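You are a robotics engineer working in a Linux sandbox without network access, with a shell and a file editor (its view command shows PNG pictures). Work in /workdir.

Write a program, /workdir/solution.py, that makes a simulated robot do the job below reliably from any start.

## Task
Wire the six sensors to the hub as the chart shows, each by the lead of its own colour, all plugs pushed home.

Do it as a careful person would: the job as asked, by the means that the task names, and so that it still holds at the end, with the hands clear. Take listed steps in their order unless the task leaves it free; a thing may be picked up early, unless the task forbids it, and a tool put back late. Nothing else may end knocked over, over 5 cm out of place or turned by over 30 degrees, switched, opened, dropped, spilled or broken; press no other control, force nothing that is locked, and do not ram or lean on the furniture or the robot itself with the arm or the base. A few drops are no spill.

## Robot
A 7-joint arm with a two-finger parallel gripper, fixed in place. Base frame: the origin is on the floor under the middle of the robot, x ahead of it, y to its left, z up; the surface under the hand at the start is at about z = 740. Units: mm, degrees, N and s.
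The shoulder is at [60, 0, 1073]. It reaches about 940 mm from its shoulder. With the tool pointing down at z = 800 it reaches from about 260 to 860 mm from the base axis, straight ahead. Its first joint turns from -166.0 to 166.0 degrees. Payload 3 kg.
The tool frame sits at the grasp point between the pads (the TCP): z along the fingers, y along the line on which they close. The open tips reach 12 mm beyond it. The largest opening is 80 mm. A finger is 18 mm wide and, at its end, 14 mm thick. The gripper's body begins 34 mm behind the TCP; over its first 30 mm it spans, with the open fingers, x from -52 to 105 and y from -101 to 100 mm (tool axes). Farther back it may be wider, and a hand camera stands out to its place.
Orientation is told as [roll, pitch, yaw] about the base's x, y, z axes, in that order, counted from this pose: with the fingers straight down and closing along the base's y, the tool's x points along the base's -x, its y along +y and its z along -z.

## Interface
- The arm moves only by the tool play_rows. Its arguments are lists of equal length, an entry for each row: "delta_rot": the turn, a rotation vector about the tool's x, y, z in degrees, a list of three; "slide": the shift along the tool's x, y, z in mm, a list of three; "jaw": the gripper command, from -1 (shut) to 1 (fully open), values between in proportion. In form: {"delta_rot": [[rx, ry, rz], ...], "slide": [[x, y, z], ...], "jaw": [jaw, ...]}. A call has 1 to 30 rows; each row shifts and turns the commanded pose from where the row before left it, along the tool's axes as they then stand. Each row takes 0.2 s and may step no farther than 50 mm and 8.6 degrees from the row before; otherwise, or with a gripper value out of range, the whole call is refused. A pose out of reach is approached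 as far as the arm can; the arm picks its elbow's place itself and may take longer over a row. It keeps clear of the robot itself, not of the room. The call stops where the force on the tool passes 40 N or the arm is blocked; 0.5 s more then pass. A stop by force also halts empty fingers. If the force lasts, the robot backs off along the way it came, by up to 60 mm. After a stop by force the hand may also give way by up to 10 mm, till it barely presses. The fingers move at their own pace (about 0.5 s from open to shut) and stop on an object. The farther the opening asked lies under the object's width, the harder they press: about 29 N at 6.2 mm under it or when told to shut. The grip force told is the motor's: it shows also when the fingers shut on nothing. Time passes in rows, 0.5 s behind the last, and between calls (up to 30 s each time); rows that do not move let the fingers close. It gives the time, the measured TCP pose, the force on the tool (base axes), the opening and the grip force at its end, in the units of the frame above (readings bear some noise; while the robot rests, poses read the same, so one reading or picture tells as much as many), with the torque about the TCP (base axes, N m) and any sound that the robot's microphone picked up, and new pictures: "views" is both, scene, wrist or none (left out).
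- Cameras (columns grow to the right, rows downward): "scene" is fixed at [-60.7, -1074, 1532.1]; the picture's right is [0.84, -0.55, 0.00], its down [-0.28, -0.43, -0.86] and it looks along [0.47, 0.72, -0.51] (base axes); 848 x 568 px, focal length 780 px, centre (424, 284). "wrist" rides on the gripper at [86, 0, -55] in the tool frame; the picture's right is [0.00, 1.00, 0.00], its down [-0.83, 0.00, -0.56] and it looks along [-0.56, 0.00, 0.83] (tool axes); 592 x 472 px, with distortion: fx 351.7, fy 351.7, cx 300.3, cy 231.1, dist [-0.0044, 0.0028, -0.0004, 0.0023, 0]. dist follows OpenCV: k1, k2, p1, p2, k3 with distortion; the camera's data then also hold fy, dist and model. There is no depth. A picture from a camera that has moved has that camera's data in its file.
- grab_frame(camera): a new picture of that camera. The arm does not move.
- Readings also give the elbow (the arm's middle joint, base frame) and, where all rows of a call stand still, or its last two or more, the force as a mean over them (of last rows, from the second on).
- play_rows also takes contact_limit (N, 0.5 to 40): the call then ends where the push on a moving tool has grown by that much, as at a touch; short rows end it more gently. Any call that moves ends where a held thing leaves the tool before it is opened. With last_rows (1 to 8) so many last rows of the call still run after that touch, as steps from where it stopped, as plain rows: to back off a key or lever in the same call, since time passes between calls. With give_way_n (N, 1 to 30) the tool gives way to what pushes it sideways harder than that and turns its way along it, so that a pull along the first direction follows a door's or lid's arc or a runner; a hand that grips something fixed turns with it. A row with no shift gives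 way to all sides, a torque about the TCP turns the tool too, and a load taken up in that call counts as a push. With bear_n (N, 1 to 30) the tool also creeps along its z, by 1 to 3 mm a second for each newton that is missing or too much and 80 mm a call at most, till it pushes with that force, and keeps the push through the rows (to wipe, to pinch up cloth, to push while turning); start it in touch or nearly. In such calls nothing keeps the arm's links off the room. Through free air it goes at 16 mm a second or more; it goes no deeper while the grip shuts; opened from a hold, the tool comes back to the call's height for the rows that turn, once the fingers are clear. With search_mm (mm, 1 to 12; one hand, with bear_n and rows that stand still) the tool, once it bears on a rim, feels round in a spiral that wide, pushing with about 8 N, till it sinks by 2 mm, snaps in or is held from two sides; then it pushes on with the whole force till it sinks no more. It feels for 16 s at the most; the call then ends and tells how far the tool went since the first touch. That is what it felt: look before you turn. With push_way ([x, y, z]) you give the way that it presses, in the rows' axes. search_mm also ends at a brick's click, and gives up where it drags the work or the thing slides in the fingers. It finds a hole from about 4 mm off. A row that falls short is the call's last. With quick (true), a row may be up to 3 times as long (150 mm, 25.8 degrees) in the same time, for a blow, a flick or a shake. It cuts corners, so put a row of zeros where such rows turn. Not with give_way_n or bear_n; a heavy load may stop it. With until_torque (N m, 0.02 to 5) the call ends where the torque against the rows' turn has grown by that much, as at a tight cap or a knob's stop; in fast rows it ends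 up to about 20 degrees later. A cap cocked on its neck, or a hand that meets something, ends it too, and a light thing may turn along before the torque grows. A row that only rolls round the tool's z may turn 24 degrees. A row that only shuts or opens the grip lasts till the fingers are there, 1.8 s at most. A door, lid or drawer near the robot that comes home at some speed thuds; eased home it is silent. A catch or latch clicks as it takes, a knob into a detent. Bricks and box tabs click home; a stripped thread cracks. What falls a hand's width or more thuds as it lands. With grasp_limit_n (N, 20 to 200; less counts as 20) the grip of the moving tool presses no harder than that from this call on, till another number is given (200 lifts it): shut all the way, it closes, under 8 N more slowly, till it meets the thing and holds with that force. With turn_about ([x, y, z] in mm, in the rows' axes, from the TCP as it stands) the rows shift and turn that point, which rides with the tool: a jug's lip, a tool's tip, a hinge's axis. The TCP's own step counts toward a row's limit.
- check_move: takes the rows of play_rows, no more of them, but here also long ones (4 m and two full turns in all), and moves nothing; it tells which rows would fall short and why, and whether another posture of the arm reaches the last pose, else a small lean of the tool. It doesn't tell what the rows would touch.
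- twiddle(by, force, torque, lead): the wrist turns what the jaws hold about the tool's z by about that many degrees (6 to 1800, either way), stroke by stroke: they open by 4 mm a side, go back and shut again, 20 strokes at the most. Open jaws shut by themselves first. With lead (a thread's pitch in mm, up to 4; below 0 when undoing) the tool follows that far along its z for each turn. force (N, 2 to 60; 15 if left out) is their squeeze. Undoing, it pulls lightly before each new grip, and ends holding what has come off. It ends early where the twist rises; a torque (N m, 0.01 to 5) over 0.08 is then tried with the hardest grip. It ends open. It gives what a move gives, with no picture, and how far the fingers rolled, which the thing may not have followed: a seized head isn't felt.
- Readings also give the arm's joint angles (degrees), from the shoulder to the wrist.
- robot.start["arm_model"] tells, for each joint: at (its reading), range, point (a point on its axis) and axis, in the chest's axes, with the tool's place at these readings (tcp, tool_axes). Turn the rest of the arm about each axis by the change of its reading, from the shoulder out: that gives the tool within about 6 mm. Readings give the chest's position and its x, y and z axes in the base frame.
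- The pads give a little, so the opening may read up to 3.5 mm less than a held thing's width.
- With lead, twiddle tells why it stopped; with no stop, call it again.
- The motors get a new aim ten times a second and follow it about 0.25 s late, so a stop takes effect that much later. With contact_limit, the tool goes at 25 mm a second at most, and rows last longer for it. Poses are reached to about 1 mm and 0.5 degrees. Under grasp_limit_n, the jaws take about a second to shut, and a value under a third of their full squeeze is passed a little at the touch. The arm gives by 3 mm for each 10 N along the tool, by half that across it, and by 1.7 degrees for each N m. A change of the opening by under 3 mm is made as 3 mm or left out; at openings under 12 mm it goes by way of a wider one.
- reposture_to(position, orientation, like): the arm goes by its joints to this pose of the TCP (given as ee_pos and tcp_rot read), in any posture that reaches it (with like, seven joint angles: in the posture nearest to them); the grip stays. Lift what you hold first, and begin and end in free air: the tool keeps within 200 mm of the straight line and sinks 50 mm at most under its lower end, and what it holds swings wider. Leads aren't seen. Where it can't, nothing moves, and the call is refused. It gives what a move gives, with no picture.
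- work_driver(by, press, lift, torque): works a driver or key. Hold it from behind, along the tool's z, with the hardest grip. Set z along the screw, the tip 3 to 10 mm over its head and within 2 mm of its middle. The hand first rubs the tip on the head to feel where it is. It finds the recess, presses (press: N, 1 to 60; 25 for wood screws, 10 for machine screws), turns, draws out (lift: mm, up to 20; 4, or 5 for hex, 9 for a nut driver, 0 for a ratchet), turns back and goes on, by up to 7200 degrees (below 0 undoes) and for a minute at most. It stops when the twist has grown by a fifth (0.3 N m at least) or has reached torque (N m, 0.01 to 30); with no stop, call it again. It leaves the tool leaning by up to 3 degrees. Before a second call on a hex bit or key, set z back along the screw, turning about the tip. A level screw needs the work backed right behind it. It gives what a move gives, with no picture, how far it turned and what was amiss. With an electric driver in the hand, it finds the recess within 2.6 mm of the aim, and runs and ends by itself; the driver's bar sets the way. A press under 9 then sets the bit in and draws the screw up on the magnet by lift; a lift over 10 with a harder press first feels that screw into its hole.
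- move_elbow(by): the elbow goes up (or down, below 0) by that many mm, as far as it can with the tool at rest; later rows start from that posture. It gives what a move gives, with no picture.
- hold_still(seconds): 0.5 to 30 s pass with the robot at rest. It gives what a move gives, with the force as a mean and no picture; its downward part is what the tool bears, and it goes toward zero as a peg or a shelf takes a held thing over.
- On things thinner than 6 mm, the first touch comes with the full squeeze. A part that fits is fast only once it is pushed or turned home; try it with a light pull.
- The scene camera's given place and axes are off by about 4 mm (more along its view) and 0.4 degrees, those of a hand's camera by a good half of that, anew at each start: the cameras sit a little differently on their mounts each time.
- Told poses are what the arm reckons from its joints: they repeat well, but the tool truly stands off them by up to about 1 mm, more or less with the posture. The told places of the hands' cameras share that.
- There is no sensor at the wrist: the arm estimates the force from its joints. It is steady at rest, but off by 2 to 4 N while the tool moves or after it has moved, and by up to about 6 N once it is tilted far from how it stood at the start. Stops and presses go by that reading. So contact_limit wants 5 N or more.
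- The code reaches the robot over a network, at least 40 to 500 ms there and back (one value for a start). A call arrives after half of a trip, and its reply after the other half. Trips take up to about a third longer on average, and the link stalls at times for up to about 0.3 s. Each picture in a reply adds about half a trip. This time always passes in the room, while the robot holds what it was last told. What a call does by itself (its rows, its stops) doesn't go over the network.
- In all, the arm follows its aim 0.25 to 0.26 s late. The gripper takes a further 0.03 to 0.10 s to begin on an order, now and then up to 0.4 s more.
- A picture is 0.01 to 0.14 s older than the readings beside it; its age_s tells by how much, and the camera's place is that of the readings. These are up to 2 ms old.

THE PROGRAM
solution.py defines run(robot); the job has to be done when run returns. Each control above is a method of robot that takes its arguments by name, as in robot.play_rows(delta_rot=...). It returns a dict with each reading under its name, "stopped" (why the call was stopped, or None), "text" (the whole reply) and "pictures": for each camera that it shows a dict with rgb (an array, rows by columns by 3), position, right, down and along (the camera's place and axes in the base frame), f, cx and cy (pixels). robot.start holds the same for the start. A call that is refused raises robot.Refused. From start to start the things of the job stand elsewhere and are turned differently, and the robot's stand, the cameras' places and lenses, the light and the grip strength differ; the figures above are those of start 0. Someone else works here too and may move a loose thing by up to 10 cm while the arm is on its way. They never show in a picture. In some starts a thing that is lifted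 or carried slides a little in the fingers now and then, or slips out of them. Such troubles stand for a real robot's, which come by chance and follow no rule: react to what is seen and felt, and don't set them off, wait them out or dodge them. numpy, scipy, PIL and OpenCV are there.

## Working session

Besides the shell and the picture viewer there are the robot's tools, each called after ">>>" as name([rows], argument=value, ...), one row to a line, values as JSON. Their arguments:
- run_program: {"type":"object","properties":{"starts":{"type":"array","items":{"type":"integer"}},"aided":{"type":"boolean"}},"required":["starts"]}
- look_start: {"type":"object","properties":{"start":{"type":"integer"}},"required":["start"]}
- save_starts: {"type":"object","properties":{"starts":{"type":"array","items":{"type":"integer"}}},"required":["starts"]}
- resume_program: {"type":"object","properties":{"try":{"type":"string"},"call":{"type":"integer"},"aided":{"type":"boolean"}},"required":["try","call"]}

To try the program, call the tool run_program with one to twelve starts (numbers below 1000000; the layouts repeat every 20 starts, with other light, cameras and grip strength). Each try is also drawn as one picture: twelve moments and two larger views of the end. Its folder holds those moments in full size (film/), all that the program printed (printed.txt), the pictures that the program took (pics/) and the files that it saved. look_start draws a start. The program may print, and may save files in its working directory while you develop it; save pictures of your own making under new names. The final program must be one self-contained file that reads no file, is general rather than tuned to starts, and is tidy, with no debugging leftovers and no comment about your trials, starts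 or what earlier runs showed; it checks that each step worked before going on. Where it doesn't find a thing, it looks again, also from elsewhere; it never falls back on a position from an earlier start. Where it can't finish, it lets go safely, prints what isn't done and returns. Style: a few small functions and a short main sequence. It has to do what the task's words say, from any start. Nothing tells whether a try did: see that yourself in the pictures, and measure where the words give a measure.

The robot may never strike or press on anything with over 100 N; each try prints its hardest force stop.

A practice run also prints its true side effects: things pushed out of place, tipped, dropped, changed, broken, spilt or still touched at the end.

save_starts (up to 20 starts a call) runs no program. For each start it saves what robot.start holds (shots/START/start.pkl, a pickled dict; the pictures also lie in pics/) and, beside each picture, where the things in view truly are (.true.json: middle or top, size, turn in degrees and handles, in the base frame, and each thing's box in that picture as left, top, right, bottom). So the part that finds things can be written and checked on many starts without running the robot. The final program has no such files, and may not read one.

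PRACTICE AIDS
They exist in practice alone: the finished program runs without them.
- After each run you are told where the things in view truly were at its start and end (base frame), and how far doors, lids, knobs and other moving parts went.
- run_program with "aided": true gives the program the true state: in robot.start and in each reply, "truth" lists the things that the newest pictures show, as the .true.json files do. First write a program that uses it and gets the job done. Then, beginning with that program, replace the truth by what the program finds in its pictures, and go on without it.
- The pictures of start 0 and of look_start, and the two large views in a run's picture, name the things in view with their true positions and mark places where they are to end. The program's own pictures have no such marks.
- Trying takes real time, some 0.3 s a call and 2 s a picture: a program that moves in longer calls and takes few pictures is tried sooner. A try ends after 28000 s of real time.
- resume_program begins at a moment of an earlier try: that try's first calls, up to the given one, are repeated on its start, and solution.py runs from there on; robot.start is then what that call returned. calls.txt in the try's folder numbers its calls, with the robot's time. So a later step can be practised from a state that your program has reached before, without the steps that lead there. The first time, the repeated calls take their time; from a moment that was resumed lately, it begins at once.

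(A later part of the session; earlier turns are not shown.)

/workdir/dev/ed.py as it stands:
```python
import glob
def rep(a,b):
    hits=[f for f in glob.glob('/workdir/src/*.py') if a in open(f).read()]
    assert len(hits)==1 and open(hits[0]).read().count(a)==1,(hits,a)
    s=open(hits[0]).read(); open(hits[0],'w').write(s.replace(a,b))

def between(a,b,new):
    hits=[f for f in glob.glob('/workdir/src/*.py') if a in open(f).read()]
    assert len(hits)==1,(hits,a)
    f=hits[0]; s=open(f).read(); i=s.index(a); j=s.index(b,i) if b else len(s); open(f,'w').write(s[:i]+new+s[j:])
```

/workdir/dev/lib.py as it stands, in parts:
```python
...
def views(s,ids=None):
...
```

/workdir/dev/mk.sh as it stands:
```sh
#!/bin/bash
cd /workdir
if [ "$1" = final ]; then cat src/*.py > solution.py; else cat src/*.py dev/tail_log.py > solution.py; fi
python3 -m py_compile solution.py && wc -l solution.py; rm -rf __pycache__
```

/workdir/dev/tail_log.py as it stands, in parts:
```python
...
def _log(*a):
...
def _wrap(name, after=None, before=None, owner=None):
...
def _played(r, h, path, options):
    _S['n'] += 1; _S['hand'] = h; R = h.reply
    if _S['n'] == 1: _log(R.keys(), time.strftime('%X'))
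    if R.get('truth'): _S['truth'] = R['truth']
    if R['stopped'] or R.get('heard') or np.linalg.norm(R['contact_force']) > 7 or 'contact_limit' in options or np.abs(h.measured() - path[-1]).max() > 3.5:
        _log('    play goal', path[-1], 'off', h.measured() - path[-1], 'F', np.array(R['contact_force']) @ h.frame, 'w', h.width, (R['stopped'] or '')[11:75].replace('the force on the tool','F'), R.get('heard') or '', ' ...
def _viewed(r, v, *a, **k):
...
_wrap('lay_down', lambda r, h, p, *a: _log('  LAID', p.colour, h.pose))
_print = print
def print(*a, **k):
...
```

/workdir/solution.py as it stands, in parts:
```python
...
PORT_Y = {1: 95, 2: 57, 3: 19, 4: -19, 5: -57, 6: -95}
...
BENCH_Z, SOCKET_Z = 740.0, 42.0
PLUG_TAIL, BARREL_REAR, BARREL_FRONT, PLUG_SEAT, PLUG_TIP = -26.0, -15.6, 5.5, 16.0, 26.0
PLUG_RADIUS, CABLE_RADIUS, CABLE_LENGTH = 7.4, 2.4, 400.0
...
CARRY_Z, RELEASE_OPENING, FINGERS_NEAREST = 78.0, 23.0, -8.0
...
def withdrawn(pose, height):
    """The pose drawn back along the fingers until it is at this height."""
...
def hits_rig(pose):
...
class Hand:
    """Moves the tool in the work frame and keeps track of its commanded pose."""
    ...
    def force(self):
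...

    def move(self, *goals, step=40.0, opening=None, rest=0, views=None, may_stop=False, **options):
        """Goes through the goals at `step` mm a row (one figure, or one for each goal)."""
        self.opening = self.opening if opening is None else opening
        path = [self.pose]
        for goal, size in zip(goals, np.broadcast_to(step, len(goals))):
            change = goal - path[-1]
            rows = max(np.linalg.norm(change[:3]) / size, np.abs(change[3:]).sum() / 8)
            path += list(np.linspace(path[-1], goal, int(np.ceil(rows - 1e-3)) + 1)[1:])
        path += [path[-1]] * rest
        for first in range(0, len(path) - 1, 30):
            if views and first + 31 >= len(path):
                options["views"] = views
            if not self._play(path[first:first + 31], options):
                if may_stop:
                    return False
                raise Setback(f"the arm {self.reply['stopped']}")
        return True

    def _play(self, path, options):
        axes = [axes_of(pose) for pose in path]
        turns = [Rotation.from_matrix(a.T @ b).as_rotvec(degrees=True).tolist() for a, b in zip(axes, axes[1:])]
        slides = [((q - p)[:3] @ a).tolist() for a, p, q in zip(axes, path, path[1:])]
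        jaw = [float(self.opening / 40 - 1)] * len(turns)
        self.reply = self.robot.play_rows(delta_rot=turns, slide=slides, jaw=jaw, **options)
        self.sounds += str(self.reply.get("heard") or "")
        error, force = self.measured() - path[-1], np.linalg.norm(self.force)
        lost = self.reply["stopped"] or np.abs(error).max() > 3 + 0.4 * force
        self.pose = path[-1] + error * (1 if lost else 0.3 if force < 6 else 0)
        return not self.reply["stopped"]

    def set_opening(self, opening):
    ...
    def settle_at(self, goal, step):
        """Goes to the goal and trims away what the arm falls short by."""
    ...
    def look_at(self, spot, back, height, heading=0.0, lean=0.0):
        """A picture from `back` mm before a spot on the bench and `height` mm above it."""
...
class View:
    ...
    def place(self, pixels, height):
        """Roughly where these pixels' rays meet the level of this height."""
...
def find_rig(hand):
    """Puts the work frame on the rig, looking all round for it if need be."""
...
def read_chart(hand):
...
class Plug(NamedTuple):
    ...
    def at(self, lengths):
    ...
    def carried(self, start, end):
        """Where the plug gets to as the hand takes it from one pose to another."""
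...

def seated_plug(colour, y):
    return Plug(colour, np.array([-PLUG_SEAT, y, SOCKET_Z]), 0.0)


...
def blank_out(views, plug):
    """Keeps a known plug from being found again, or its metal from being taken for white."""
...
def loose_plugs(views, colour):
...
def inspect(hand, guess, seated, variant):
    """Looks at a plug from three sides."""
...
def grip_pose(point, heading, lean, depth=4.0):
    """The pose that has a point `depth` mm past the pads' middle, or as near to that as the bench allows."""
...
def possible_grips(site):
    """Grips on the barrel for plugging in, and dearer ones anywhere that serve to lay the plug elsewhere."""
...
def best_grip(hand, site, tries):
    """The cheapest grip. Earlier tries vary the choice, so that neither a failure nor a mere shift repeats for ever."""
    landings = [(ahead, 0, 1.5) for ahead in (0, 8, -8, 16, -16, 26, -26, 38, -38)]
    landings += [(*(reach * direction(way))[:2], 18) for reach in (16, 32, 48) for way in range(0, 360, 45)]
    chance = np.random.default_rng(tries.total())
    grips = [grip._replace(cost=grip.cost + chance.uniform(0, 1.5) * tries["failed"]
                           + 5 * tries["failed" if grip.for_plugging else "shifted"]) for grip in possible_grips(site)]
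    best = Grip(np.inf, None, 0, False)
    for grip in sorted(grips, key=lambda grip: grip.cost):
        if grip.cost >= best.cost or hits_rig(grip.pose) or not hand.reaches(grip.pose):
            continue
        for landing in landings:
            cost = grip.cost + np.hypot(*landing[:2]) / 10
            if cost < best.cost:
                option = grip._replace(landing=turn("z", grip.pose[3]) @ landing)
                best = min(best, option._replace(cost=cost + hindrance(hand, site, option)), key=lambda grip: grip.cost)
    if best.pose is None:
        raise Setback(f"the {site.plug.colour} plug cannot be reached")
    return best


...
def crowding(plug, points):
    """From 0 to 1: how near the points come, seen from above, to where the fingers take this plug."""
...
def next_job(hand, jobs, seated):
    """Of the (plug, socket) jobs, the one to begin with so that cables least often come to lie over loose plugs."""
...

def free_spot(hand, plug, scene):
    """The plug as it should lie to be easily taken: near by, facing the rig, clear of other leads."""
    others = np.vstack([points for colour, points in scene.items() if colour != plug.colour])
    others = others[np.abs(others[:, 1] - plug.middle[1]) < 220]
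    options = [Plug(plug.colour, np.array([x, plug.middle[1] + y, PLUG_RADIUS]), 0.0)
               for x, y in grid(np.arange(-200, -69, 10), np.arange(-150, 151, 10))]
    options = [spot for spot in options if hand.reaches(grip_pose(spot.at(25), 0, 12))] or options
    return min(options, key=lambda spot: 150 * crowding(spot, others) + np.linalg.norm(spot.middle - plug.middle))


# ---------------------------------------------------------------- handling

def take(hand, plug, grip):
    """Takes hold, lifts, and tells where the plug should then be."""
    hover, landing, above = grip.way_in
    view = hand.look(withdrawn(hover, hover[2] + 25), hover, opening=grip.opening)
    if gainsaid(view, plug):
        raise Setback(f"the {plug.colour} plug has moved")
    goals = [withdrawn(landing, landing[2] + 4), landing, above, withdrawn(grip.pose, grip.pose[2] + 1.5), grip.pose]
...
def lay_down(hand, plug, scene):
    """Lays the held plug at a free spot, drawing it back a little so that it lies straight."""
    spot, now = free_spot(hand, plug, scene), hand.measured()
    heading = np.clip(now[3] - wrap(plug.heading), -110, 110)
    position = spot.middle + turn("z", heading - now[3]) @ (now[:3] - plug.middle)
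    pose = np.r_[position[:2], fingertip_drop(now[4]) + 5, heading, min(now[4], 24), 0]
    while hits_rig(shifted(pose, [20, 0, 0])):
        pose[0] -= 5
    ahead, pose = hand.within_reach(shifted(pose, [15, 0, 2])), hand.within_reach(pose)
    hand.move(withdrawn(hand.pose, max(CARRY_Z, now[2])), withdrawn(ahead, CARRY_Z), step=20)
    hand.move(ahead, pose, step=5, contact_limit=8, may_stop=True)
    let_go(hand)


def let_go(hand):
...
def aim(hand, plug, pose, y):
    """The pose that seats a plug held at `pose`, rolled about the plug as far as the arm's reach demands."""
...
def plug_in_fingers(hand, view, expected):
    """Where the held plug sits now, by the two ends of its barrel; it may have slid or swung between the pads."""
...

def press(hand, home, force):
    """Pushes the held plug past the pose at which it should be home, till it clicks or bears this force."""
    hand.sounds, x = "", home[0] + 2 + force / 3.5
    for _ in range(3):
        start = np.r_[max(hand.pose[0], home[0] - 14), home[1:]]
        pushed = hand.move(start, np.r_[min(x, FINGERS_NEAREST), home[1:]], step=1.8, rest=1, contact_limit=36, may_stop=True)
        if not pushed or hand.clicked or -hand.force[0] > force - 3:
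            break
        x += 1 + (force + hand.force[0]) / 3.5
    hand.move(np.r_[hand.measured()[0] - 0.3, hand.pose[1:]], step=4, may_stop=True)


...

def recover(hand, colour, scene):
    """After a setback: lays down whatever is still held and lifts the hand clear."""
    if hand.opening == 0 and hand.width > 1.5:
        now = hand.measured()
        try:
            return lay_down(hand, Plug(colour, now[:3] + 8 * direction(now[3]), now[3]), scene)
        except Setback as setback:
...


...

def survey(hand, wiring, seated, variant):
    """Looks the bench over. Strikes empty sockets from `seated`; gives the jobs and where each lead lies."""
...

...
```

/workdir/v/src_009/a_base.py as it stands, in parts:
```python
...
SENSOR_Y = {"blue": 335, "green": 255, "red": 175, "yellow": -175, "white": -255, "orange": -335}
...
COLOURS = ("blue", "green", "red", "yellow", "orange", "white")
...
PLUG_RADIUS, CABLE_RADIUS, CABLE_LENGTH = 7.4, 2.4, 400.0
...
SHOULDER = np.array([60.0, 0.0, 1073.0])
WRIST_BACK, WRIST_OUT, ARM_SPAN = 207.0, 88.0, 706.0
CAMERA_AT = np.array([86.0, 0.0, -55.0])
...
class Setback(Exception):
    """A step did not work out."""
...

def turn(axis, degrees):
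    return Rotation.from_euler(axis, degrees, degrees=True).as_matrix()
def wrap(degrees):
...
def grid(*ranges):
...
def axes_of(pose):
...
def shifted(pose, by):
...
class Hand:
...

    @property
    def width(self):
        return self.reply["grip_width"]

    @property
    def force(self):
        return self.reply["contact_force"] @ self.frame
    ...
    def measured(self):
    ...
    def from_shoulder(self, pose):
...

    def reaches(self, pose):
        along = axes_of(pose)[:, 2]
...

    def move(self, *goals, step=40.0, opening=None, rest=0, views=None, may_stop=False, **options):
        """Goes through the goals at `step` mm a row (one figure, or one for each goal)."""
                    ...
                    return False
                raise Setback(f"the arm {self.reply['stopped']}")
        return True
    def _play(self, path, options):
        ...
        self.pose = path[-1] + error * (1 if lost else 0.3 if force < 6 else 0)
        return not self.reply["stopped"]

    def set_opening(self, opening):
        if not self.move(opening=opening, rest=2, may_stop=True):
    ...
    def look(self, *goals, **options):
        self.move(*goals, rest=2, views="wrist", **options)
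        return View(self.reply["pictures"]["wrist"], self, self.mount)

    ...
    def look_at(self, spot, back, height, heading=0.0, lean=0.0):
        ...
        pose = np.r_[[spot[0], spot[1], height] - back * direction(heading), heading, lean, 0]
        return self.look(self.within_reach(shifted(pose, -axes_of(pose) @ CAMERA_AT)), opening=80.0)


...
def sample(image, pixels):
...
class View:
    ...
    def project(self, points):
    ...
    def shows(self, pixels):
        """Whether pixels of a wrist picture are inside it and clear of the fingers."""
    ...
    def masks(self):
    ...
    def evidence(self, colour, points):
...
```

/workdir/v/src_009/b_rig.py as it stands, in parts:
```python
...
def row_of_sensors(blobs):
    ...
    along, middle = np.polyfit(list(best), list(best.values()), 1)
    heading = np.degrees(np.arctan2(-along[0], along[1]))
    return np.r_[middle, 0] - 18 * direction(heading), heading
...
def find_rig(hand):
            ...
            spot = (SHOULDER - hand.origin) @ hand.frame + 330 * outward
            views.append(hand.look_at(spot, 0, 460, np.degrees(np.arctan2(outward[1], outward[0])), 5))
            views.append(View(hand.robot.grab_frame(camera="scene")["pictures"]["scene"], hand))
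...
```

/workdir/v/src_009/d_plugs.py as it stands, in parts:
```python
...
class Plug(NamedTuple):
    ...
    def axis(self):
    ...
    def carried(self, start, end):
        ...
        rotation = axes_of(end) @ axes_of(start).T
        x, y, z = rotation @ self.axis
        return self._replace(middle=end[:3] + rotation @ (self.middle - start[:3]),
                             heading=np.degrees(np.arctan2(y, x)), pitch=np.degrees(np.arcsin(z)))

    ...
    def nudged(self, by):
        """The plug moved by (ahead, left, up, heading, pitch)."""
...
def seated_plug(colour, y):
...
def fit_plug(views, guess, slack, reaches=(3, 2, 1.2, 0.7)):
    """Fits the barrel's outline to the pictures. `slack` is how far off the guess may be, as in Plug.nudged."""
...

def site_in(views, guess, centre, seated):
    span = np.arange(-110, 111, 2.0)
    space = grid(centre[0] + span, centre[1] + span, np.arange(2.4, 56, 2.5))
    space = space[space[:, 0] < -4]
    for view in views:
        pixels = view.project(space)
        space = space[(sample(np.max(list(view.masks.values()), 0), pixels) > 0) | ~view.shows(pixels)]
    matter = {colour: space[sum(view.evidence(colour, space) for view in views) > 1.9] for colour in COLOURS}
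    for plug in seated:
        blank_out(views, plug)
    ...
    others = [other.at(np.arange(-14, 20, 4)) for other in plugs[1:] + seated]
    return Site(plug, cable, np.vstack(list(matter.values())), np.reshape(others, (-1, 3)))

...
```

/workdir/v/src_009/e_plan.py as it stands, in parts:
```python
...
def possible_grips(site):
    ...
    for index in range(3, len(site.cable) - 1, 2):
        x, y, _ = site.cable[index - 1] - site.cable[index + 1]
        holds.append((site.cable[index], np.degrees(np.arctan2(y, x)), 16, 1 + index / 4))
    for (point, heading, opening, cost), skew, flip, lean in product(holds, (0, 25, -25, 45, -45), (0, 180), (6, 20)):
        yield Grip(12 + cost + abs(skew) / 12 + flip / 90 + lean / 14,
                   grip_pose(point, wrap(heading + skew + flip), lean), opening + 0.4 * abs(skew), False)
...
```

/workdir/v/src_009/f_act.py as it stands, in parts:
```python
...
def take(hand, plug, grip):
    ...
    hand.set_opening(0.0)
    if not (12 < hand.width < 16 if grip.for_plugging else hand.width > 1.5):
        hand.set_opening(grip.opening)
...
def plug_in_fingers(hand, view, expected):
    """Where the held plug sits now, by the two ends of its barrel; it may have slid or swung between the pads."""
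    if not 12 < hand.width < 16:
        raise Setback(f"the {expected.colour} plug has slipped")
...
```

>>> resume_program(try="009_start16", call=34)

```text
start 16: the program ran to its end; ended at 244 s after 84 calls; force stops 0; side effects: sr red lead b is still touched; picture: runs/012_start16/film.png
truly, at the start (base frame, mm): blue lead middle [414.0, 364.0, 743.0]; blue plug middle [512.0, 446.0, 747.0], turned -64.0 degrees; blue plug middle [540.0, 388.0, 747.0], turned -64.0 degrees; green lead middle [332.0, 413.0, 745.0]; green plug middle [373.0, 521.0, 748.0], turned 167.0 degrees; green plug middle [428.0, 495.0, 747.0], turned 128.0 degrees; red lead middle [516.0, 293.0, 743.0]; red plug middle [609.0, 381.0, 747.0], turned -61.0 degrees; red plug middle [640.0, 325.0, 747.0], turned -61.0 degrees; yellow lead middle [657.0, -76.0, 742.0]; yellow plug middle [702.0, 43.0, 747.0], turned -35.0 degrees; yellow plug middle [755.0, 6.0, 747.0], turned -35.0 degrees; white lead middle [590.0, 138.0, 743.0]; white plug middle [679.0, 231.0, 747.0], turned -58.0 degrees; white plug middle [713.0, 177.0, 747.0], turned -58.0 degrees; orange lead middle [724.0, 86.0, 743.0]
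truly, at the end (base frame, mm): blue lead middle [414.0, 365.0, 743.0]; blue plug middle [512.0, 446.0, 747.0], turned -64.0 degrees; blue plug middle [537.0, 394.0, 747.0], turned -62.0 degrees; green lead middle [332.0, 413.0, 745.0]; green plug middle [373.0, 521.0, 748.0], turned 167.0 degrees; green plug middle [428.0, 495.0, 747.0], turned 128.0 degrees; red lead middle [465.0, 339.0, 764.0]; red plug middle [568.0, 388.0, 748.0], turned 108.0 degrees; red plug middle [557.0, 423.0, 783.0], turned 135.0 degrees; yellow lead middle [657.0, -76.0, 742.0]; yellow plug middle [702.0, 43.0, 747.0], turned -35.0 degrees; yellow plug middle [755.0, 6.0, 747.0], turned -35.0 degrees; white lead middle [590.0, 138.0, 743.0]; white plug middle [679.0, 231.0, 747.0], turned -58.0 degrees; orange lead middle [724.0, 86.0, 743.0]; wiring chart middle [811.0, 451.0, 873.0], turned -44.0 degrees
-2.   0.1 -0.4  0.1] [-9.4  0.5  2.4]
== 0 1.2 p [-21.5 176.3  50.   -0.   11.4   0. ] [-0.4  1.  -0.2]
  probe [-6.5 -0.4  1.8 -0.  -0.1  0. ] [-3.8  0.1  1.3]
== 1.2 0 p [-21.4 176.3  49.9  -0.   10.9   0. ] [ 0.4 -0.   0.6]
  probe [-8.4  0.1 -0.2  0.  -0.2 -0.2] [-9.8  0.4  3.6]
== -1.2 0 p [-21.4 176.3  50.1  -0.   10.9   0. ] [ 0.1  0.1 -0.3]
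  probe [-7.8 -1.2  0.2  0.  -0.1 -0.2] [-8.  -0.1  1.3]
== 0 -2 p [-21.2 176.   50.   -0.    9.3   0. ] [-0.1  1.4 -0.3]
  probe [-8.8  0.  -2.2  0.1 -0.4  0. ] [-11.9   1.7   0.8]
== 0 2 p [-21.1 176.   49.9  -0.    8.7   0. ] [-0.1  0.4 -0.3]
  probe [-6.6 -0.3  1.9 -0.  -0.1  0.1] [-2.9  0.9  1.1]
== 2 0 p [-21.  176.6  50.2  -0.    8.2   0. ] [-0.3  0.7 -0.4]
  probe [-8.8  1.7 -0.6  0.1 -0.3  0. ] [-12.3   1.4   3.5]
== -2 0 p [-21.  176.   50.   -0.    8.2   0. ] [0.1 0.2 1.1]
  probe [-8.8 -2.1  0.  -0.1 -0.2 -0.1] [-9.5  0.5  3.5]
== 0 -3 f [-21.  176.   50.2  -0.    8.2   0. ] [-0.3  1.  -0.2]
  probe [-8.8 -0.4 -4.6 -0.1 -0.4 -0.1] [-9.1 -0.7  1.7]
  search 7.9 [ 0.7 -0.3  1.8  0.1 -1.6  0.1] [ 0.7 -0.3  1.8  0.1 -1.6  0.1] [-1.6  0.9  1. ] {'the tool went since the first touch': [6.6, 6.7, 5.1], 'heard': 'snap', 'stopped in row 3': 'it sank and bears again, or is held from two sides; the commanded pose is now the measured one'}
== 3 0 f [-20.9 176.   50.   -0.    7.1   0. ] [-0.2  1.6  0.3]
  probe [-8.6  3.  -0.6 -0.  -0.4  0. ] [-10.8   0.6   2.8]
  search 5.6 [-1.5 -0.2  1.9  0.1 -0.6  0. ] [-1.5 -0.2  1.9  0.1 -0.6  0. ] [ 5.1  0.7 -1.5] {'the tool went since the first touch': [7.4, 2.8, 1.9], 'stopped in row 3': 'it sank and bears again, or is held from two sides; the commanded pose is now the measured one'}
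== -2 3 f [-20.9 176.   50.2  -0.    7.1   0. ] [-0.1 -0.1  0.3]
  probe [-6.8 -1.   2.3  0.4 -0.4  0.1] [-5.3  3.5 -1.2]
  search 10.8 [-3.3 -1.   2.3  1.  -1.6  1. ] [-3.3 -1.   2.3  1.  -1.6  1. ] [-1.2  1.8  0.2] {'the tool went since the first touch': [2.8, 2.3, 0.5], 'stopped in row 3': 'it sank and bears again, or is held from two sides; the commanded pose is now the measured one'}
== 0 -4.5 f [-20.9 176.   50.6  -0.    7.1   0. ] [ 0.4  0.1 -0.5]
  probe [-8.8  0.1 -5.2 -0.1  0.2 -0.1] [-10.8  -1.2   1.2]
  search 7.8 [ 0.5 -0.4  1.4 -0.  -1.1  0.1] [ 0.5 -0.4  1.4 -0.  -1.1  0.1] [0.3 0.6 0.1] {'the tool went since the first touch': [6.9, 6.2, 5.9], 'heard': 'snap', 'stopped in row 3': 'it sank and bears again, or is held from two sides; the commanded pose is now the measured one'}
```

```bash
cd /workdir && cat runs/012_start16/printed.txt | sed -E 's/ +/ /g' | cut -c1-700 | head -22
```

```text
== 0 0 s [-22.1 176. 49.9 -0. 15.8 0. ] [-0.1 -0.1 -0.7]
-10 -9.3 -0.6 ; -8 -8.6 -2.5 ; -6 -7.3 -4.1 ; -5 -6.6 -5.6 ; -4 -4.8 -8.6 ; -3 -4.6 -10.5 ; -2 -3.9 -13.2 ; -1 -3.6 -15.1 ; 0 -0.7 -8.3 snap; 1 0.3 -8.4 ; 2 0.3 -11.1 ; 3 0.3 -15.4 ; 4 0.3 -18.0 ; 5 0.4 -21.9 ; 3 0.4 -15.2 ; 1 0.4 -8.1 ; -1 0.3 -3.7 ; -2 0.3 2.5 ; -3 -0.1 6.9 ; -4 -1.1 7.9 ; -5 -1.9 8.3 ; -6 -2.6 8.4 ; -7 -6.0 2.5 ; -8 -8.0 -1.1 pop; -9 -8.5 -0.4 ; 
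== 0 -1.2 p [-21.6 176. 50. -0. 12.5 0. ] [ 0.2 -0.4 -1.5]
 probe [-8.7 -0.3 -2. 0.1 -0.4 0.1] [-9.4 0.5 2.4]
== 0 1.2 p [-21.5 176.3 50. -0. 11.4 0. ] [-0.4 1. -0.2]
 probe [-6.5 -0.4 1.8 -0. -0.1 0. ] [-3.8 0.1 1.3]
== 1.2 0 p [-21.4 176.3 49.9 -0. 10.9 0. ] [ 0.4 -0. 0.6]
 probe [-8.4 0.1 -0.2 0. -0.2 -0.2] [-9.8 0.4 3.6]
== -1.2 0 p [-21.4 176.3 50.1 -0. 10.9 0. ] [ 0.1 0.1 -0.3]
 probe [-7.8 -1.2 0.2 0. -0.1 -0.2] [-8. -0.1 1.3]
== 0 -2 p [-21.2 176. 50. -0. 9.3 0. ] [-0.1 1.4 -0.3]
 probe [-8.8 0. -2.2 0.1 -0.4 0. ] [-11.9 1.7 0.8]
== 0 2 p [-21.1 176. 49.9 -0. 8.7 0. ] [-0.1 0.4 -0.3]
 probe [-6.6 -0.3 1.9 -0. -0.1 0.1] [-2.9 0.9 1.1]
== 2 0 p [-21. 176.6 50.2 -0. 8.2 0. ] [-0.3 0.7 -0.4]
 probe [-8.8 1.7 -0.6 0.1 -0.3 0. ] [-12.3 1.4 3.5]
== -2 0 p [-21. 176. 50. -0. 8.2 0. ] [0.1 0.2 1.1]
 probe [-8.8 -2.1 0. -0.1 -0.2 -0.1] [-9.5 0.5 3.5]
== 0 -3 f [-21. 176. 50.2 -0. 8.2 0. ] [-0.3 1. -0.2]
 probe [-8.8 -0.4 -4.6 -0.1 -0.4 -0.1] [-9.1 -0.7 1.7]
 search 7.9 [ 0.7 -0.3 1.8 0.1 -1.6 0.1] [ 0.7 -0.3 1.8 0.1 -1.6 0.1] [-1.6 0.9 1. ] {'the tool went since the first touch': [6.6, 6.7, 5.1], 'heard': 'snap', 'stopped in row 3': 'it sank and bears again, or is held from two sides; the commanded pose is now the measured one'}
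== 3 0 f [-20.9 176. 50. -0. 7.1 0. ] [-0.2 1.6 0.3]
```

```bash
cd /workdir/dev && cat > /tmp/e1.py <<'E'
from ed import *
rep("WRIST_BACK, WRIST_OUT, ARM_SPAN = 207.0, 88.0, 706.0","WRIST_BACK, WRIST_OUT, ARM_FOLDED, ARM_SPAN = 207.0, 88.0, 285.0, 706.0")
between("    def reaches(self, pose):","    def move(self, *goals",'''    def stretch(self, pose):
        """How far the wrist is from the shoulder at this pose."""
        along = axes_of(pose)[:, 2]
        wrist = self.from_shoulder(pose) - WRIST_BACK * along
        return np.hypot(np.linalg.norm(np.cross(wrist, along)) - WRIST_OUT, wrist @ along)

    def reaches(self, pose):
        return ARM_FOLDED <= self.stretch(pose) <= ARM_SPAN

    def within_reach(self, pose):
        way = self.from_shoulder(pose) * [1, 1, 0] * (-1 if self.stretch(pose) > ARM_SPAN else 1)
        poses = (shifted(pose, by * way / np.linalg.norm(way)) for by in range(0, 600, 3))
        return next(filter(self.reaches, poses), pose)

''')
rep('''                raise Setback(f"the arm {self.reply['stopped']}")''','''                raise Setback(f"the arm {self.reply['stopped'] or 'fell short'}")''')
rep('''        return not self.reply["stopped"]

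''','''        return not (self.reply["stopped"] or lost and "out of reach" in self.reply["text"])

    def untwist(self):
        """Takes the arm's plain posture, high over the bench and well back from the rig."""
        pose = self.within_reach(np.array([-250, self.pose[1], 300, 0, 0, 0]))
        self.move(np.r_[self.pose[:2], pose[2], self.pose[3:]], may_stop=True)
        self.move(pose, may_stop=True)
        position = self.origin + self.frame @ pose[:3]
        angles = Rotation.from_matrix(self.frame).as_euler("xyz", degrees=True)
        bearing = heading_of(position - SHOULDER)
        self.reply = self.robot.reposture_to(position=position.tolist(), orientation=angles.tolist(),
                                             like=[bearing, 0, 0, 125, 0, 55, bearing - angles[2]])
        self.pose = self.measured()

''')
rep('''        self.move(*goals, rest=2, views="wrist", **options)
''','''        if not self.move(*goals, rest=2, views="wrist", **options):
            self.move(rest=2, views="wrist")
''')
rep('''        return self.look(self.within_reach(shifted(pose, -axes_of(pose) @ CAMERA_AT)), opening=80.0)
''','''        pose = self.within_reach(shifted(pose, -axes_of(pose) @ CAMERA_AT))
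        view = self.look(pose, opening=80.0, may_stop=True)
        if np.abs(self.pose - pose).max() > 40 or abs(self.reply["joint angles"][4]) > 110:
            self.untwist()
            view = self.look(pose, may_stop=True)
        return view
''')
rep('''def turn(axis, degrees):''','''def heading_of(vector):
    return float(np.degrees(np.arctan2(vector[1], vector[0])))


def turn(axis, degrees):''')
rep("np.degrees(np.arctan2(outward[1], outward[0])), 5))","heading_of(outward), 5))")
rep("heading = np.degrees(np.arctan2(-along[0], along[1]))","heading = wrap(heading_of(along) - 90)")
rep('''        x, y, z = rotation @ self.axis
''','''        axis = rotation @ self.axis
''')
rep("heading=np.degrees(np.arctan2(y, x)), pitch=np.degrees(np.arcsin(z)))","heading=heading_of(axis), pitch=np.degrees(np.arcsin(axis[2])))")
rep('''        x, y, _ = site.cable[index - 1] - site.cable[index + 1]
        holds.append((site.cable[index], np.degrees(np.arctan2(y, x)), 16, 1 + index / 4))
''','''        holds.append((site.cable[index], heading_of(site.cable[index - 1] - site.cable[index + 1]), 16, 1 + index / 4))
''')
rep("(0, 180), (6, 20)):","(0, 180), (6, -8, 20)):")
rep("flip / 90 + lean / 14,","flip / 90 + abs(lean) / 14,")
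rep('''    @property
    def clicked(self):''','''    @property
    def holds_barrel(self):
        return 11.5 < self.width < 14.9

    @property
    def clicked(self):''')
rep("if not (12 < hand.width < 16 if grip.for_plugging","if not (hand.holds_barrel if grip.for_plugging")
rep("    if not 12 < hand.width < 16:","    if not hand.holds_barrel:")
# unseen ground counts as taken
rep('''    span = np.arange(-110, 111, 2.0)
    space = grid(centre[0] + span, centre[1] + span, np.arange(2.4, 56, 2.5))
    space = space[space[:, 0] < -4]
    for view in views:
        pixels = view.project(space)
        space = space[(sample(np.max(list(view.masks.values()), 0), pixels) > 0) | ~view.shows(pixels)]
    matter = {colour: space[sum(view.evidence(colour, space) for view in views) > 1.9] for colour in COLOURS}
''','''    matter, unseen = matter_in(views, centre)
''')
rep('''def site_in(views, guess, centre, seated):''','''def matter_in(views, centre):
    """The points round a spot that two views give each colour, and those of the bench that they leave unseen."""
    span = np.arange(-170, 171, 2.0)
    space = grid(centre[0] + span[centre[0] + span < -4], centre[1] + span, np.arange(CABLE_RADIUS, 66, 2.5))
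    for view in views:
        pixels = view.project(space)
        space = space[(sample(np.max(list(view.masks.values()), 0), pixels) > 0) | ~view.shows(pixels)]
    bench = grid(centre[0] + 1.4 * span[::3], centre[1] + 1.4 * span[::3], [2 * CABLE_RADIUS])
    seen = (sum(view.shows(view.project(bench)) for view in views) > 1) & (np.abs(bench - centre).max(1) < span[-1])
    matter = {colour: space[sum(view.evidence(colour, space) for view in views) > 1.9] for colour in COLOURS}
    return matter, bench[~seen & (bench[:, 0] < 0)]


def site_in(views, guess, centre, seated):''')
rep("np.vstack(list(matter.values())), np.reshape","np.vstack([*matter.values(), unseen]), np.reshape")
E
python3 /tmp/e1.py 2>&1 || (cp /tmp/e1.py . && python3 e1.py; rm e1.py); cd ..; cat > dev/t12.py <<'E'
from lib import *
# plug-fit quality at empty sockets (calibration views) and at filled ones (check views)
W={**{y:c for c,y in SENSOR_Y.items()},95:'red',57:'blue',19:'white',-19:'green',-57:'orange',-95:'yellow'}
def q(v,y):
    fits=[fit_plug([v], seated_plug(W[y],y).nudged(np.array([-out,0,0,0,0])),[8,1.5,0.3,3,1]) for out in (0,7)]
    p=max(fits,key=lambda f:f.quality); return p.quality
for s in sys.argv[1:]:
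    V=views('009_start'+s,range(3,9))
    print(s,' '.join(f"{W[y][0]}{y}:{q(v,y):.2f}" for v in V.values() for y in W if abs(v.eye[1]-y)<60 and v.shows(v.project(seated_plug('red',y).hull)).all()))
E
python3 dev/t12.py 1 2 3 6 8 10 11 13 15 16 17 18
```

```text
Traceback (most recent call last):
  File "/tmp/e1.py", line 1, in <module>
    from ed import *
ModuleNotFoundError: No module named 'ed'
1 g255:0.42 r175:0.29 g255:0.18 r95:0.03 b57:0.00 w19:0.26 y-175:0.18 y-95:0.08 w-255:0.24 y-175:0.13
2 g255:0.20 r175:0.32 g255:0.20 r95:0.00 b57:0.27 w19:0.26 y-175:0.21 y-95:0.00 w-255:0.26 y-175:0.19
3 g255:0.18 r175:0.32 g255:0.18 r95:0.00 b57:0.00 w19:0.26 y-175:0.22 y-95:0.01 w-255:0.27 y-175:0.16
6 g255:0.37 r175:0.15 g255:0.17 r95:0.01 b57:0.00 w19:0.26 y-175:0.22 y-95:0.04 w-255:0.11 y-175:0.17
8 g255:0.34 r175:0.24 g255:0.19 r95:0.03 b57:0.00 w19:0.33 y-175:0.26 y-95:0.05 w-255:0.24 y-175:0.17
10 g255:0.21 r175:0.18 g255:0.17 r95:0.00 b57:0.06 w19:0.24 y-175:0.22 y-95:0.00 w-255:0.12 y-175:0.16
11 g255:0.18 r175:0.15 g255:0.18 r95:0.00 b57:0.00 w19:0.29 y-175:0.22 y-95:0.01 w-255:0.29 y-175:0.16
13 g255:0.21 r175:0.15 g255:0.18 r95:0.00 b57:0.22 w19:0.26 y-175:0.19 y-95:0.00 w-255:0.26 y-175:0.17
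15 g255:0.21 r175:0.13 g255:0.18 r95:0.08 b57:0.14 w19:0.26 y-175:0.19 y-95:0.01 w-255:0.11 y-175:0.18
16 g255:0.21 r175:0.21 g255:0.18 r95:0.03 b57:0.00 w19:0.15 y-175:0.21 y-95:0.00 w-255:0.18 y-175:0.17
17 g255:0.20 r175:0.12 g255:0.19 r95:0.00 b57:0.00 w19:0.29 y-175:0.25 y-95:0.04 w-255:0.32 y-175:0.17
18 g255:0.42 r175:0.25 g255:0.19 r95:0.00 b57:0.00 w19:0.15 y-175:0.24 y-95:0.02 w-255:0.16 y-175:0.14
```

```bash
cd /workdir/dev && cat > e1.py <<'E'
from ed import *
between("def free_spot(hand, plug, scene):",None,'''def free_spot(hand, plug, scene):
    """The held plug as it should lie to be easily taken: near by, facing the rig, clear of other leads, its own slack."""
    others = np.vstack([points for colour, points in scene.leads.items() if colour != plug.colour])
    others = others[np.abs(others[:, 1] - plug.middle[1]) < 220]
    anchors = [end.at(PLUG_TAIL) for end in scene.seated if end.colour == plug.colour]
    held_back = np.linalg.norm(plug.middle - hand.pose[:3])

    def cost(spot):
        spans = [np.linalg.norm(spot.at(-held_back) - anchor) + held_back for anchor in anchors]
        out_of_reach = not all(hand.reaches(grip_pose(spot.at(length), 0, lean)) for length, lean in ((25, 12), (-45, 20)))
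        return (150 * crowding(spot, others) + np.linalg.norm(spot.middle - plug.middle)
                + 6 * max(max(spans, default=0) - 0.8 * CABLE_LENGTH, 0) + 1000 * out_of_reach)

    return min((Plug(plug.colour, np.array([x, plug.middle[1] + y, PLUG_RADIUS]), 0.0)
                for x, y in grid(np.arange(-200, -69, 10), np.arange(-150, 151, 10))), key=cost)


''')
rep('''    hand.move(withdrawn(hand.pose, max(CARRY_Z, now[2])), withdrawn(ahead, CARRY_Z), step=20)
    hand.move(ahead, pose, step=5, contact_limit=8, may_stop=True)
''','''    lifted = withdrawn(hand.pose, max(CARRY_Z, now[2]))
    if not hand.move(lifted, withdrawn(ahead, CARRY_Z), step=5, contact_limit=6, may_stop=True):
        ahead = pose = withdrawn(0.7 * hand.pose + 0.3 * lifted, pose[2])
        while hits_rig(pose):
            pose[0] -= 5
    hand.move(ahead, pose, step=5, contact_limit=8, may_stop=True)
''')
rep('''    """Lays the held plug at a free spot, drawing it back a little so that it lies straight."""''',
'''    """Lays the held plug at a free spot, drawing it back a little so that it lies straight; short of it if the lead snags."""''')
between("def press(hand, home, force):","def recover(",'''def start_in_hole(hand, home, in_doubt):
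    """Eases the pin into its hole, feeling round for that if it meets the rim. Tells where home then is."""
    hand.settle_at(shifted(home, [-16, 0, 0]), step=6)
    unloaded = hand.force[0]
    hand.move(shifted(home, [-5.5, 0, 0]), step=2, rest=2, may_stop=True)
    if unloaded - hand.force[0] < (4.5 if in_doubt else 6.5):
        return home
    hand.move(shifted(home, [-10.5, 0, 0]), step=2, may_stop=True)
    hand.move(rest=3, bear_n=16, search_mm=6, push_way=axes_of(home)[0].tolist(), may_stop=True)
    return np.r_[home[0], hand.measured()[1:3], home[3:]]


def press(hand, home, force):
    """Pushes the held plug past the pose at which it should be home, till it clicks or bears this force."""
    x = home[0] + 2 + force / 3.5
    for _ in range(3):
        pushed = hand.move(np.r_[hand.pose[0], home[1:]], np.r_[min(x, FINGERS_NEAREST), home[1:]],
                           step=1.8, rest=1, contact_limit=34, may_stop=True)
        if not pushed or hand.clicked or -hand.force[0] > force - 3:
            break
        x += 1 + (force + hand.force[0]) / 3.5
    hand.move(np.r_[hand.measured()[0] - 0.3, hand.pose[1:]], step=4, may_stop=True)


def plug_in(hand, plug, y):
    """Carries the held plug to its socket and pushes it in till it clicks."""
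    held_at = hand.measured()
    ready = shifted(aim(hand, plug, held_at, y), [-30, 0, 0])
    hand.move(withdrawn(hand.pose, CARRY_Z + 5), shifted(ready, [-10, 0, CARRY_Z + 5 - ready[2]]), step=25)
    for attempt in range(3):
        view = hand.look(ready, step=12)
        plug = plug_in_fingers(hand, view, plug.carried(held_at, hand.measured()))
        held_at = hand.measured()
        home = aim(hand, plug, held_at, y)
        if not 9 < home[4] < 36 or home[0] > -17 or abs(home[2] - SOCKET_Z) > 12:
            raise Setback(f"the {plug.colour} plug sits askew in the fingers")
        home = start_in_hole(hand, home, attempt > 0)
        press(hand, home, 24 if attempt else 19)
        if hand.clicked:
            return
        ready = shifted(home, [-30, 0, 0])
        hand.move(shifted(home, [-16, 0, 0]), step=3, may_stop=True)
    raise Setback(f"the {plug.colour} plug did not click home")


''')
between("def survey(hand, wiring, seated, variant):",None,'''class Scene(NamedTuple):
    """The loose plugs, each with the socket that it is for; the seated plugs; and points of each colour's lead."""
    jobs: list
    seated: list
    leads: dict


def survey(hand, wiring, seated, variant):
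    """Looks the bench over from three places, which differ with the variant."""
    back, height, aside = ((290, 330, 0), (230, 300, 70), (370, 340, -70), (160, 210, 0), (190, 190, 140),
                           (130, 230, -140))[variant % 6]
    stands = np.array([-280, 0, 280]) * (1 if hand.pose[1] < 0 else -1) + aside
    views = [hand.look_at((0, y), back, height) for y in stands]
    scene = Scene([], list(seated.values()), {})
    for plug in scene.seated:
        blank_out(views, plug)
    for colour in COLOURS:
        points = np.vstack([view.place(np.argwhere(view.masks[colour])[::7, ::-1], 5) for view in views])
        scene.leads[colour] = points[points[:, 0] < -10]
        sockets = [y for y in wiring if wiring[y] == colour and y not in seated]
        plugs = loose_plugs(views, colour)[:len(sockets)] if sockets else []
        rows, columns = linear_sum_assignment(np.subtract.outer([plug.at(-150)[1] for plug in plugs], sockets) ** 2)
        scene.jobs.extend((plugs[row], sockets[column]) for row, column in zip(rows, columns))
    if not scene.jobs:
        raise Setback("no loose plug is in sight")
    return scene


def handle_one(hand, scene, seated, tries):
    """Plugs in one loose plug or, where it cannot be gripped for that, lays it somewhere better."""
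    rounds = min(tries[y]["begun"] // 4 for _, y in scene.jobs)
    guess, y = next_job(hand, [job for job in scene.jobs if tries[job[1]]["begun"] // 4 == rounds], scene.seated)
    tries[y]["begun"] += 1
    try:
        site = inspect(hand, guess, scene.seated, tries[y]["failed"])
        grip = best_grip(hand, site, tries[y])
        plug = take(hand, site.plug, grip)
        tries[y]["failed"] = 0
        if grip.for_plugging:
            plug_in(hand, plug, y)
            seated[y] = seated_plug(plug.colour, y)
            let_go(hand)
        else:
            lay_down(hand, plug, scene)
            tries[y]["shifted"] += 1
    except Setback:
        tries[y]["failed"] += 1
        recover(hand, guess.colour, scene)
        raise


def seated_plugs(hand, wiring, variant):
    """Looks closely at every socket and gives the plugs that are in them."""
    back, aside = ((90, 0), (70, 20), (110, -20))[variant % 3]
    places, seated = sorted(wiring, reverse=bool(hand.pose[1] > 0)), {}
    for pair in zip(places[::2], places[1::2]):
        view = hand.look_at((0, np.mean(pair) + aside), back, 175)
        for y in pair:
            fits = [fit_plug([view], seated_plug(wiring[y], y, proud), [8, 1.5, 0.3, 3, 1]) for proud in (0, 6)]
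            plug = max(fits, key=lambda fit: fit.quality)
            if plug.quality > 0.6:
                seated[y] = plug
    return seated


def push_home(hand, plug, y):
    """Takes a plug that stands out of its socket and pushes it in again."""
    home = aim(hand, plug, grip_pose(plug.at(-4), 0, 19), y)
    pose = shifted(home, [plug.middle[0] + PLUG_SEAT, 0, 0])
    hand.move(withdrawn(pose, CARRY_Z + 40), withdrawn(pose, CARRY_Z), opening=RELEASE_OPENING + 2)
    if hand.move(pose, step=4, contact_limit=8, may_stop=True):
        hand.set_opening(0.0)
        press(hand, home, 19)
    let_go(hand)


def push_proud_plugs(hand, seated, tries):
    """Pushes in the plugs that stand out from the rest, and tells whether there were any."""
    level = np.median([-PLUG_SEAT] * 3 + [plug.middle[0] for plug in seated.values()])
    proud = [y for y, plug in seated.items() if level - plug.middle[0] > 1 + 0.4 * tries[y]["pushed"]]
    for y in proud:
        tries[y]["pushed"] += 1
        push_home(hand, seated_plug(seated[y].colour, y, level - seated[y].middle[0]), y)
    return bool(proud)


def wire_up(hand, wiring, seated):
    """Goes on till every plug is seen to be home. Keeps `seated` up to date."""
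    tries, setbacks = {y: Counter() for y in wiring}, 0
    for _ in range(80):
        try:
            if setbacks or "pop" in hand.sounds or len(seated) == len(wiring):
                found = seated_plugs(hand, wiring, setbacks)
                seated.clear()
                seated.update(found)
                if not push_proud_plugs(hand, seated, tries) and len(seated) == len(wiring):
                    return
            hand.sounds = ""
            if len(seated) < len(wiring):
                handle_one(hand, survey(hand, wiring, seated, setbacks), seated, tries)
            setbacks = 0
        except Setback as setback:
            setbacks += 1
            if setbacks > 18:
                raise
            print(f"Trying again: {setback}.")
    raise Setback("the plugs could not all be got home")


def run(robot):
    hand, wiring, seated = Hand(robot), {}, {}
    try:
        find_rig(hand)
        for colour, port in read_chart(hand).items():
            wiring[SENSOR_Y[colour]] = wiring[PORT_Y[port]] = colour
        wire_up(hand, wiring, seated)
        print("All six sensors are wired.")
    except Setback as setback:
        print(f"The wiring is not finished: {setback}.")
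        for y in sorted(wiring.keys() - seated.keys()):
            print(f"The {wiring[y]} lead is not plugged into {'the hub' if y in PORT_Y.values() else 'its sensor'}.")
    let_go(hand)
    hand.move(hand.within_reach(withdrawn(hand.pose, 250)), may_stop=True)
''')
rep('''def seated_plug(colour, y):
    return Plug(colour, np.array([-PLUG_SEAT, y, SOCKET_Z]), 0.0)''','''def seated_plug(colour, y, proud=0.0):
    return Plug(colour, np.array([-PLUG_SEAT - proud, y, SOCKET_Z]), 0.0)''')
rep('''    chance = np.random.default_rng(tries.total())
    grips = [grip._replace(cost=grip.cost + chance.uniform(0, 1.5) * tries["failed"]
                           + 5 * tries["failed" if grip.for_plugging else "shifted"]) for grip in possible_grips(site)]
''','''    chance = np.random.default_rng(tries["begun"])
    grips = [grip._replace(cost=grip.cost + chance.uniform(0, 1.5) * tries["failed"]
                           + 5 * (tries["failed"] if grip.for_plugging else min(tries["shifted"], 4)))
             for grip in possible_grips(site)]
''')
rep('''        self.reply = self.robot.reposture_to(position=position.tolist(), orientation=angles.tolist(),
                                             like=[bearing, 0, 0, 125, 0, 55, bearing - angles[2]])
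''','''        self.call(self.robot.reposture_to, position=position.tolist(), orientation=angles.tolist(),
                  like=[bearing, 0, 0, 125, 0, 55, bearing - angles[2]])
''')
rep('''        self.reply = self.robot.play_rows(delta_rot=turns, slide=slides, jaw=jaw, **options)
        self.sounds += str(self.reply.get("heard") or "")
''','''        self.call(self.robot.play_rows, delta_rot=turns, slide=slides, jaw=jaw, **options)
''')
rep('''    def move(self, *goals, step''','''    def call(self, control, **arguments):
        try:
            self.reply = control(**arguments)
        except self.robot.Refused as refusal:
            raise Setback(f"a move was refused ({refusal})") from refusal
        self.sounds += str(self.reply.get("heard") or "")

    def move(self, *goals, step''')
E
python3 e1.py; rm e1.py; cd ..; python3 - <<'E'
s=open('dev/tail_log.py').read()
s=s.replace("'elb', round(R['elbow'][2]))","'elb', round(R['elbow'][2]), 'SHORT' if 'out of reach' in R['text'] else '', R['joint angles'] if abs(R['joint angles'][4]) > 80 or 'out of reach' in R['text'] else '')")
s=s.replace("or 'contact_limit' in options or","or 'contact_limit' in options or 'out of reach' in R['text'] or abs(R['joint angles'][4]) > 80 or")
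s=s.replace("_print = print","""_wrap('seated_plugs', lambda r, *a: _log(f"SEATS v{_S['v']-1}", ' '.join(f"{p.colour[0]}{y}:{-16-p.middle[0]:.1f}" + (f"(q{p.quality:.2f})" if p.quality < .85 else '') for y, p in sorted(r.items()))))
_wrap('start_in_hole', lambda r, h, home, d: r is home or _log('  SEARCH', (r - home)[1:3], (h.measured() - home)[0].round(1)))
_wrap('untwist', lambda r, h: _log('UNTWIST', h.reply['joint angles']), owner=Hand)
_wrap('push_home', lambda r, h, p, y: _log('  PUSHED', p.colour, y))
_print = print""")
open('dev/tail_log.py','w').write(s)
E
dev/mk.sh; cat dev/t7.py; python3 -m pyflakes solution.py 2>&1 | head
```

```text
1234 solution.py
# all plugs found in inspect triples against the truth
from lib import *
import lib,re
got=[]; of=lib.find_plugs
def f(v,c,p):
    r=of(v,c,p); got.extend(r); return r
lib.find_plugs=f
good=[];bad=[];k=int(sys.argv[2]) if len(sys.argv)>2 else 1
for r in sorted(glob.glob('/workdir/runs/'+sys.argv[1]+'*')):
    L=open(r+'/log.txt').read(); seen=set()
    for m in list(re.finditer(r'SURVEY v(\d+).*\n.*JOB dt\S+ (\w+)\[(.*?)\] h(\S+)',L))[::k]:
        i=int(m[1])+1; g=Plug(m[2],np.array(m[3].split(),float),float(m[4])); key=(g.colour,*(g.middle[:2]/8).round())
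        if key in seen: continue
        seen.add(key); vs=list(views(r.split('/')[-1],range(i,i+3)).values()); got.clear(); t=time.time(); cen=np.minimum(g.at(-30),[-60,np.inf,0])
        T=[(x['name'][:-5],(x['centre']-vs[0].origin)@vs[0].frame,(x['yaw']+90-np.degrees(np.arctan2(vs[0].frame[1,0],vs[0].frame[0,0]))),x['tilt']-90) for v in vs for x in v.truth if x['name'].endswith('plug') and 'yaw' in x and 'tilt' in x]
        st={}
        for x in re.finditer(r'HOME (\w+) (\S+)',L[:m.start()]): st[int(x[2])]=seated_plug(x[1],int(x[2]))
        try: s=site_in(vs,g,cen,list(st.values()))
        except Setback as e: print(r[-8:],i,e); s=None
        for p in got:
            c=[x for x in T if x[0]==p.colour]
            if not c: continue
            x=min(c,key=lambda x:np.linalg.norm(x[1]-p.middle)); d=np.linalg.norm(x[1]-p.middle); dh=(p.heading-x[2]+90)%180-90; dp=p.pitch-x[3]
            main=s is not None and p is s.plug
            (good if d<8 else bad).append(p.quality)
            if (main and (d>3 or (abs(dh)>5 and abs(x[3])<3) or abs(dp)>4 or len(s.cable)<8)) or (d>8 and p.quality>.6): print(r[-8:],i,'MAIN' if main else '',p.colour,p.middle,f'h{p.heading:.0f} p{p.pitch:.0f} q{p.quality:.2f} d{d:.1f} dh{dh:.0f} dp{dp:.0f}',len(s.cable) if main else '',f'{time.time()-t:.1f}s')
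print(np.histogram(good,np.arange(.4,1.01,.1))[0],np.histogram(bad,np.arange(.4,1.01,.1))[0])
python3.13: No module named pyflakes
```

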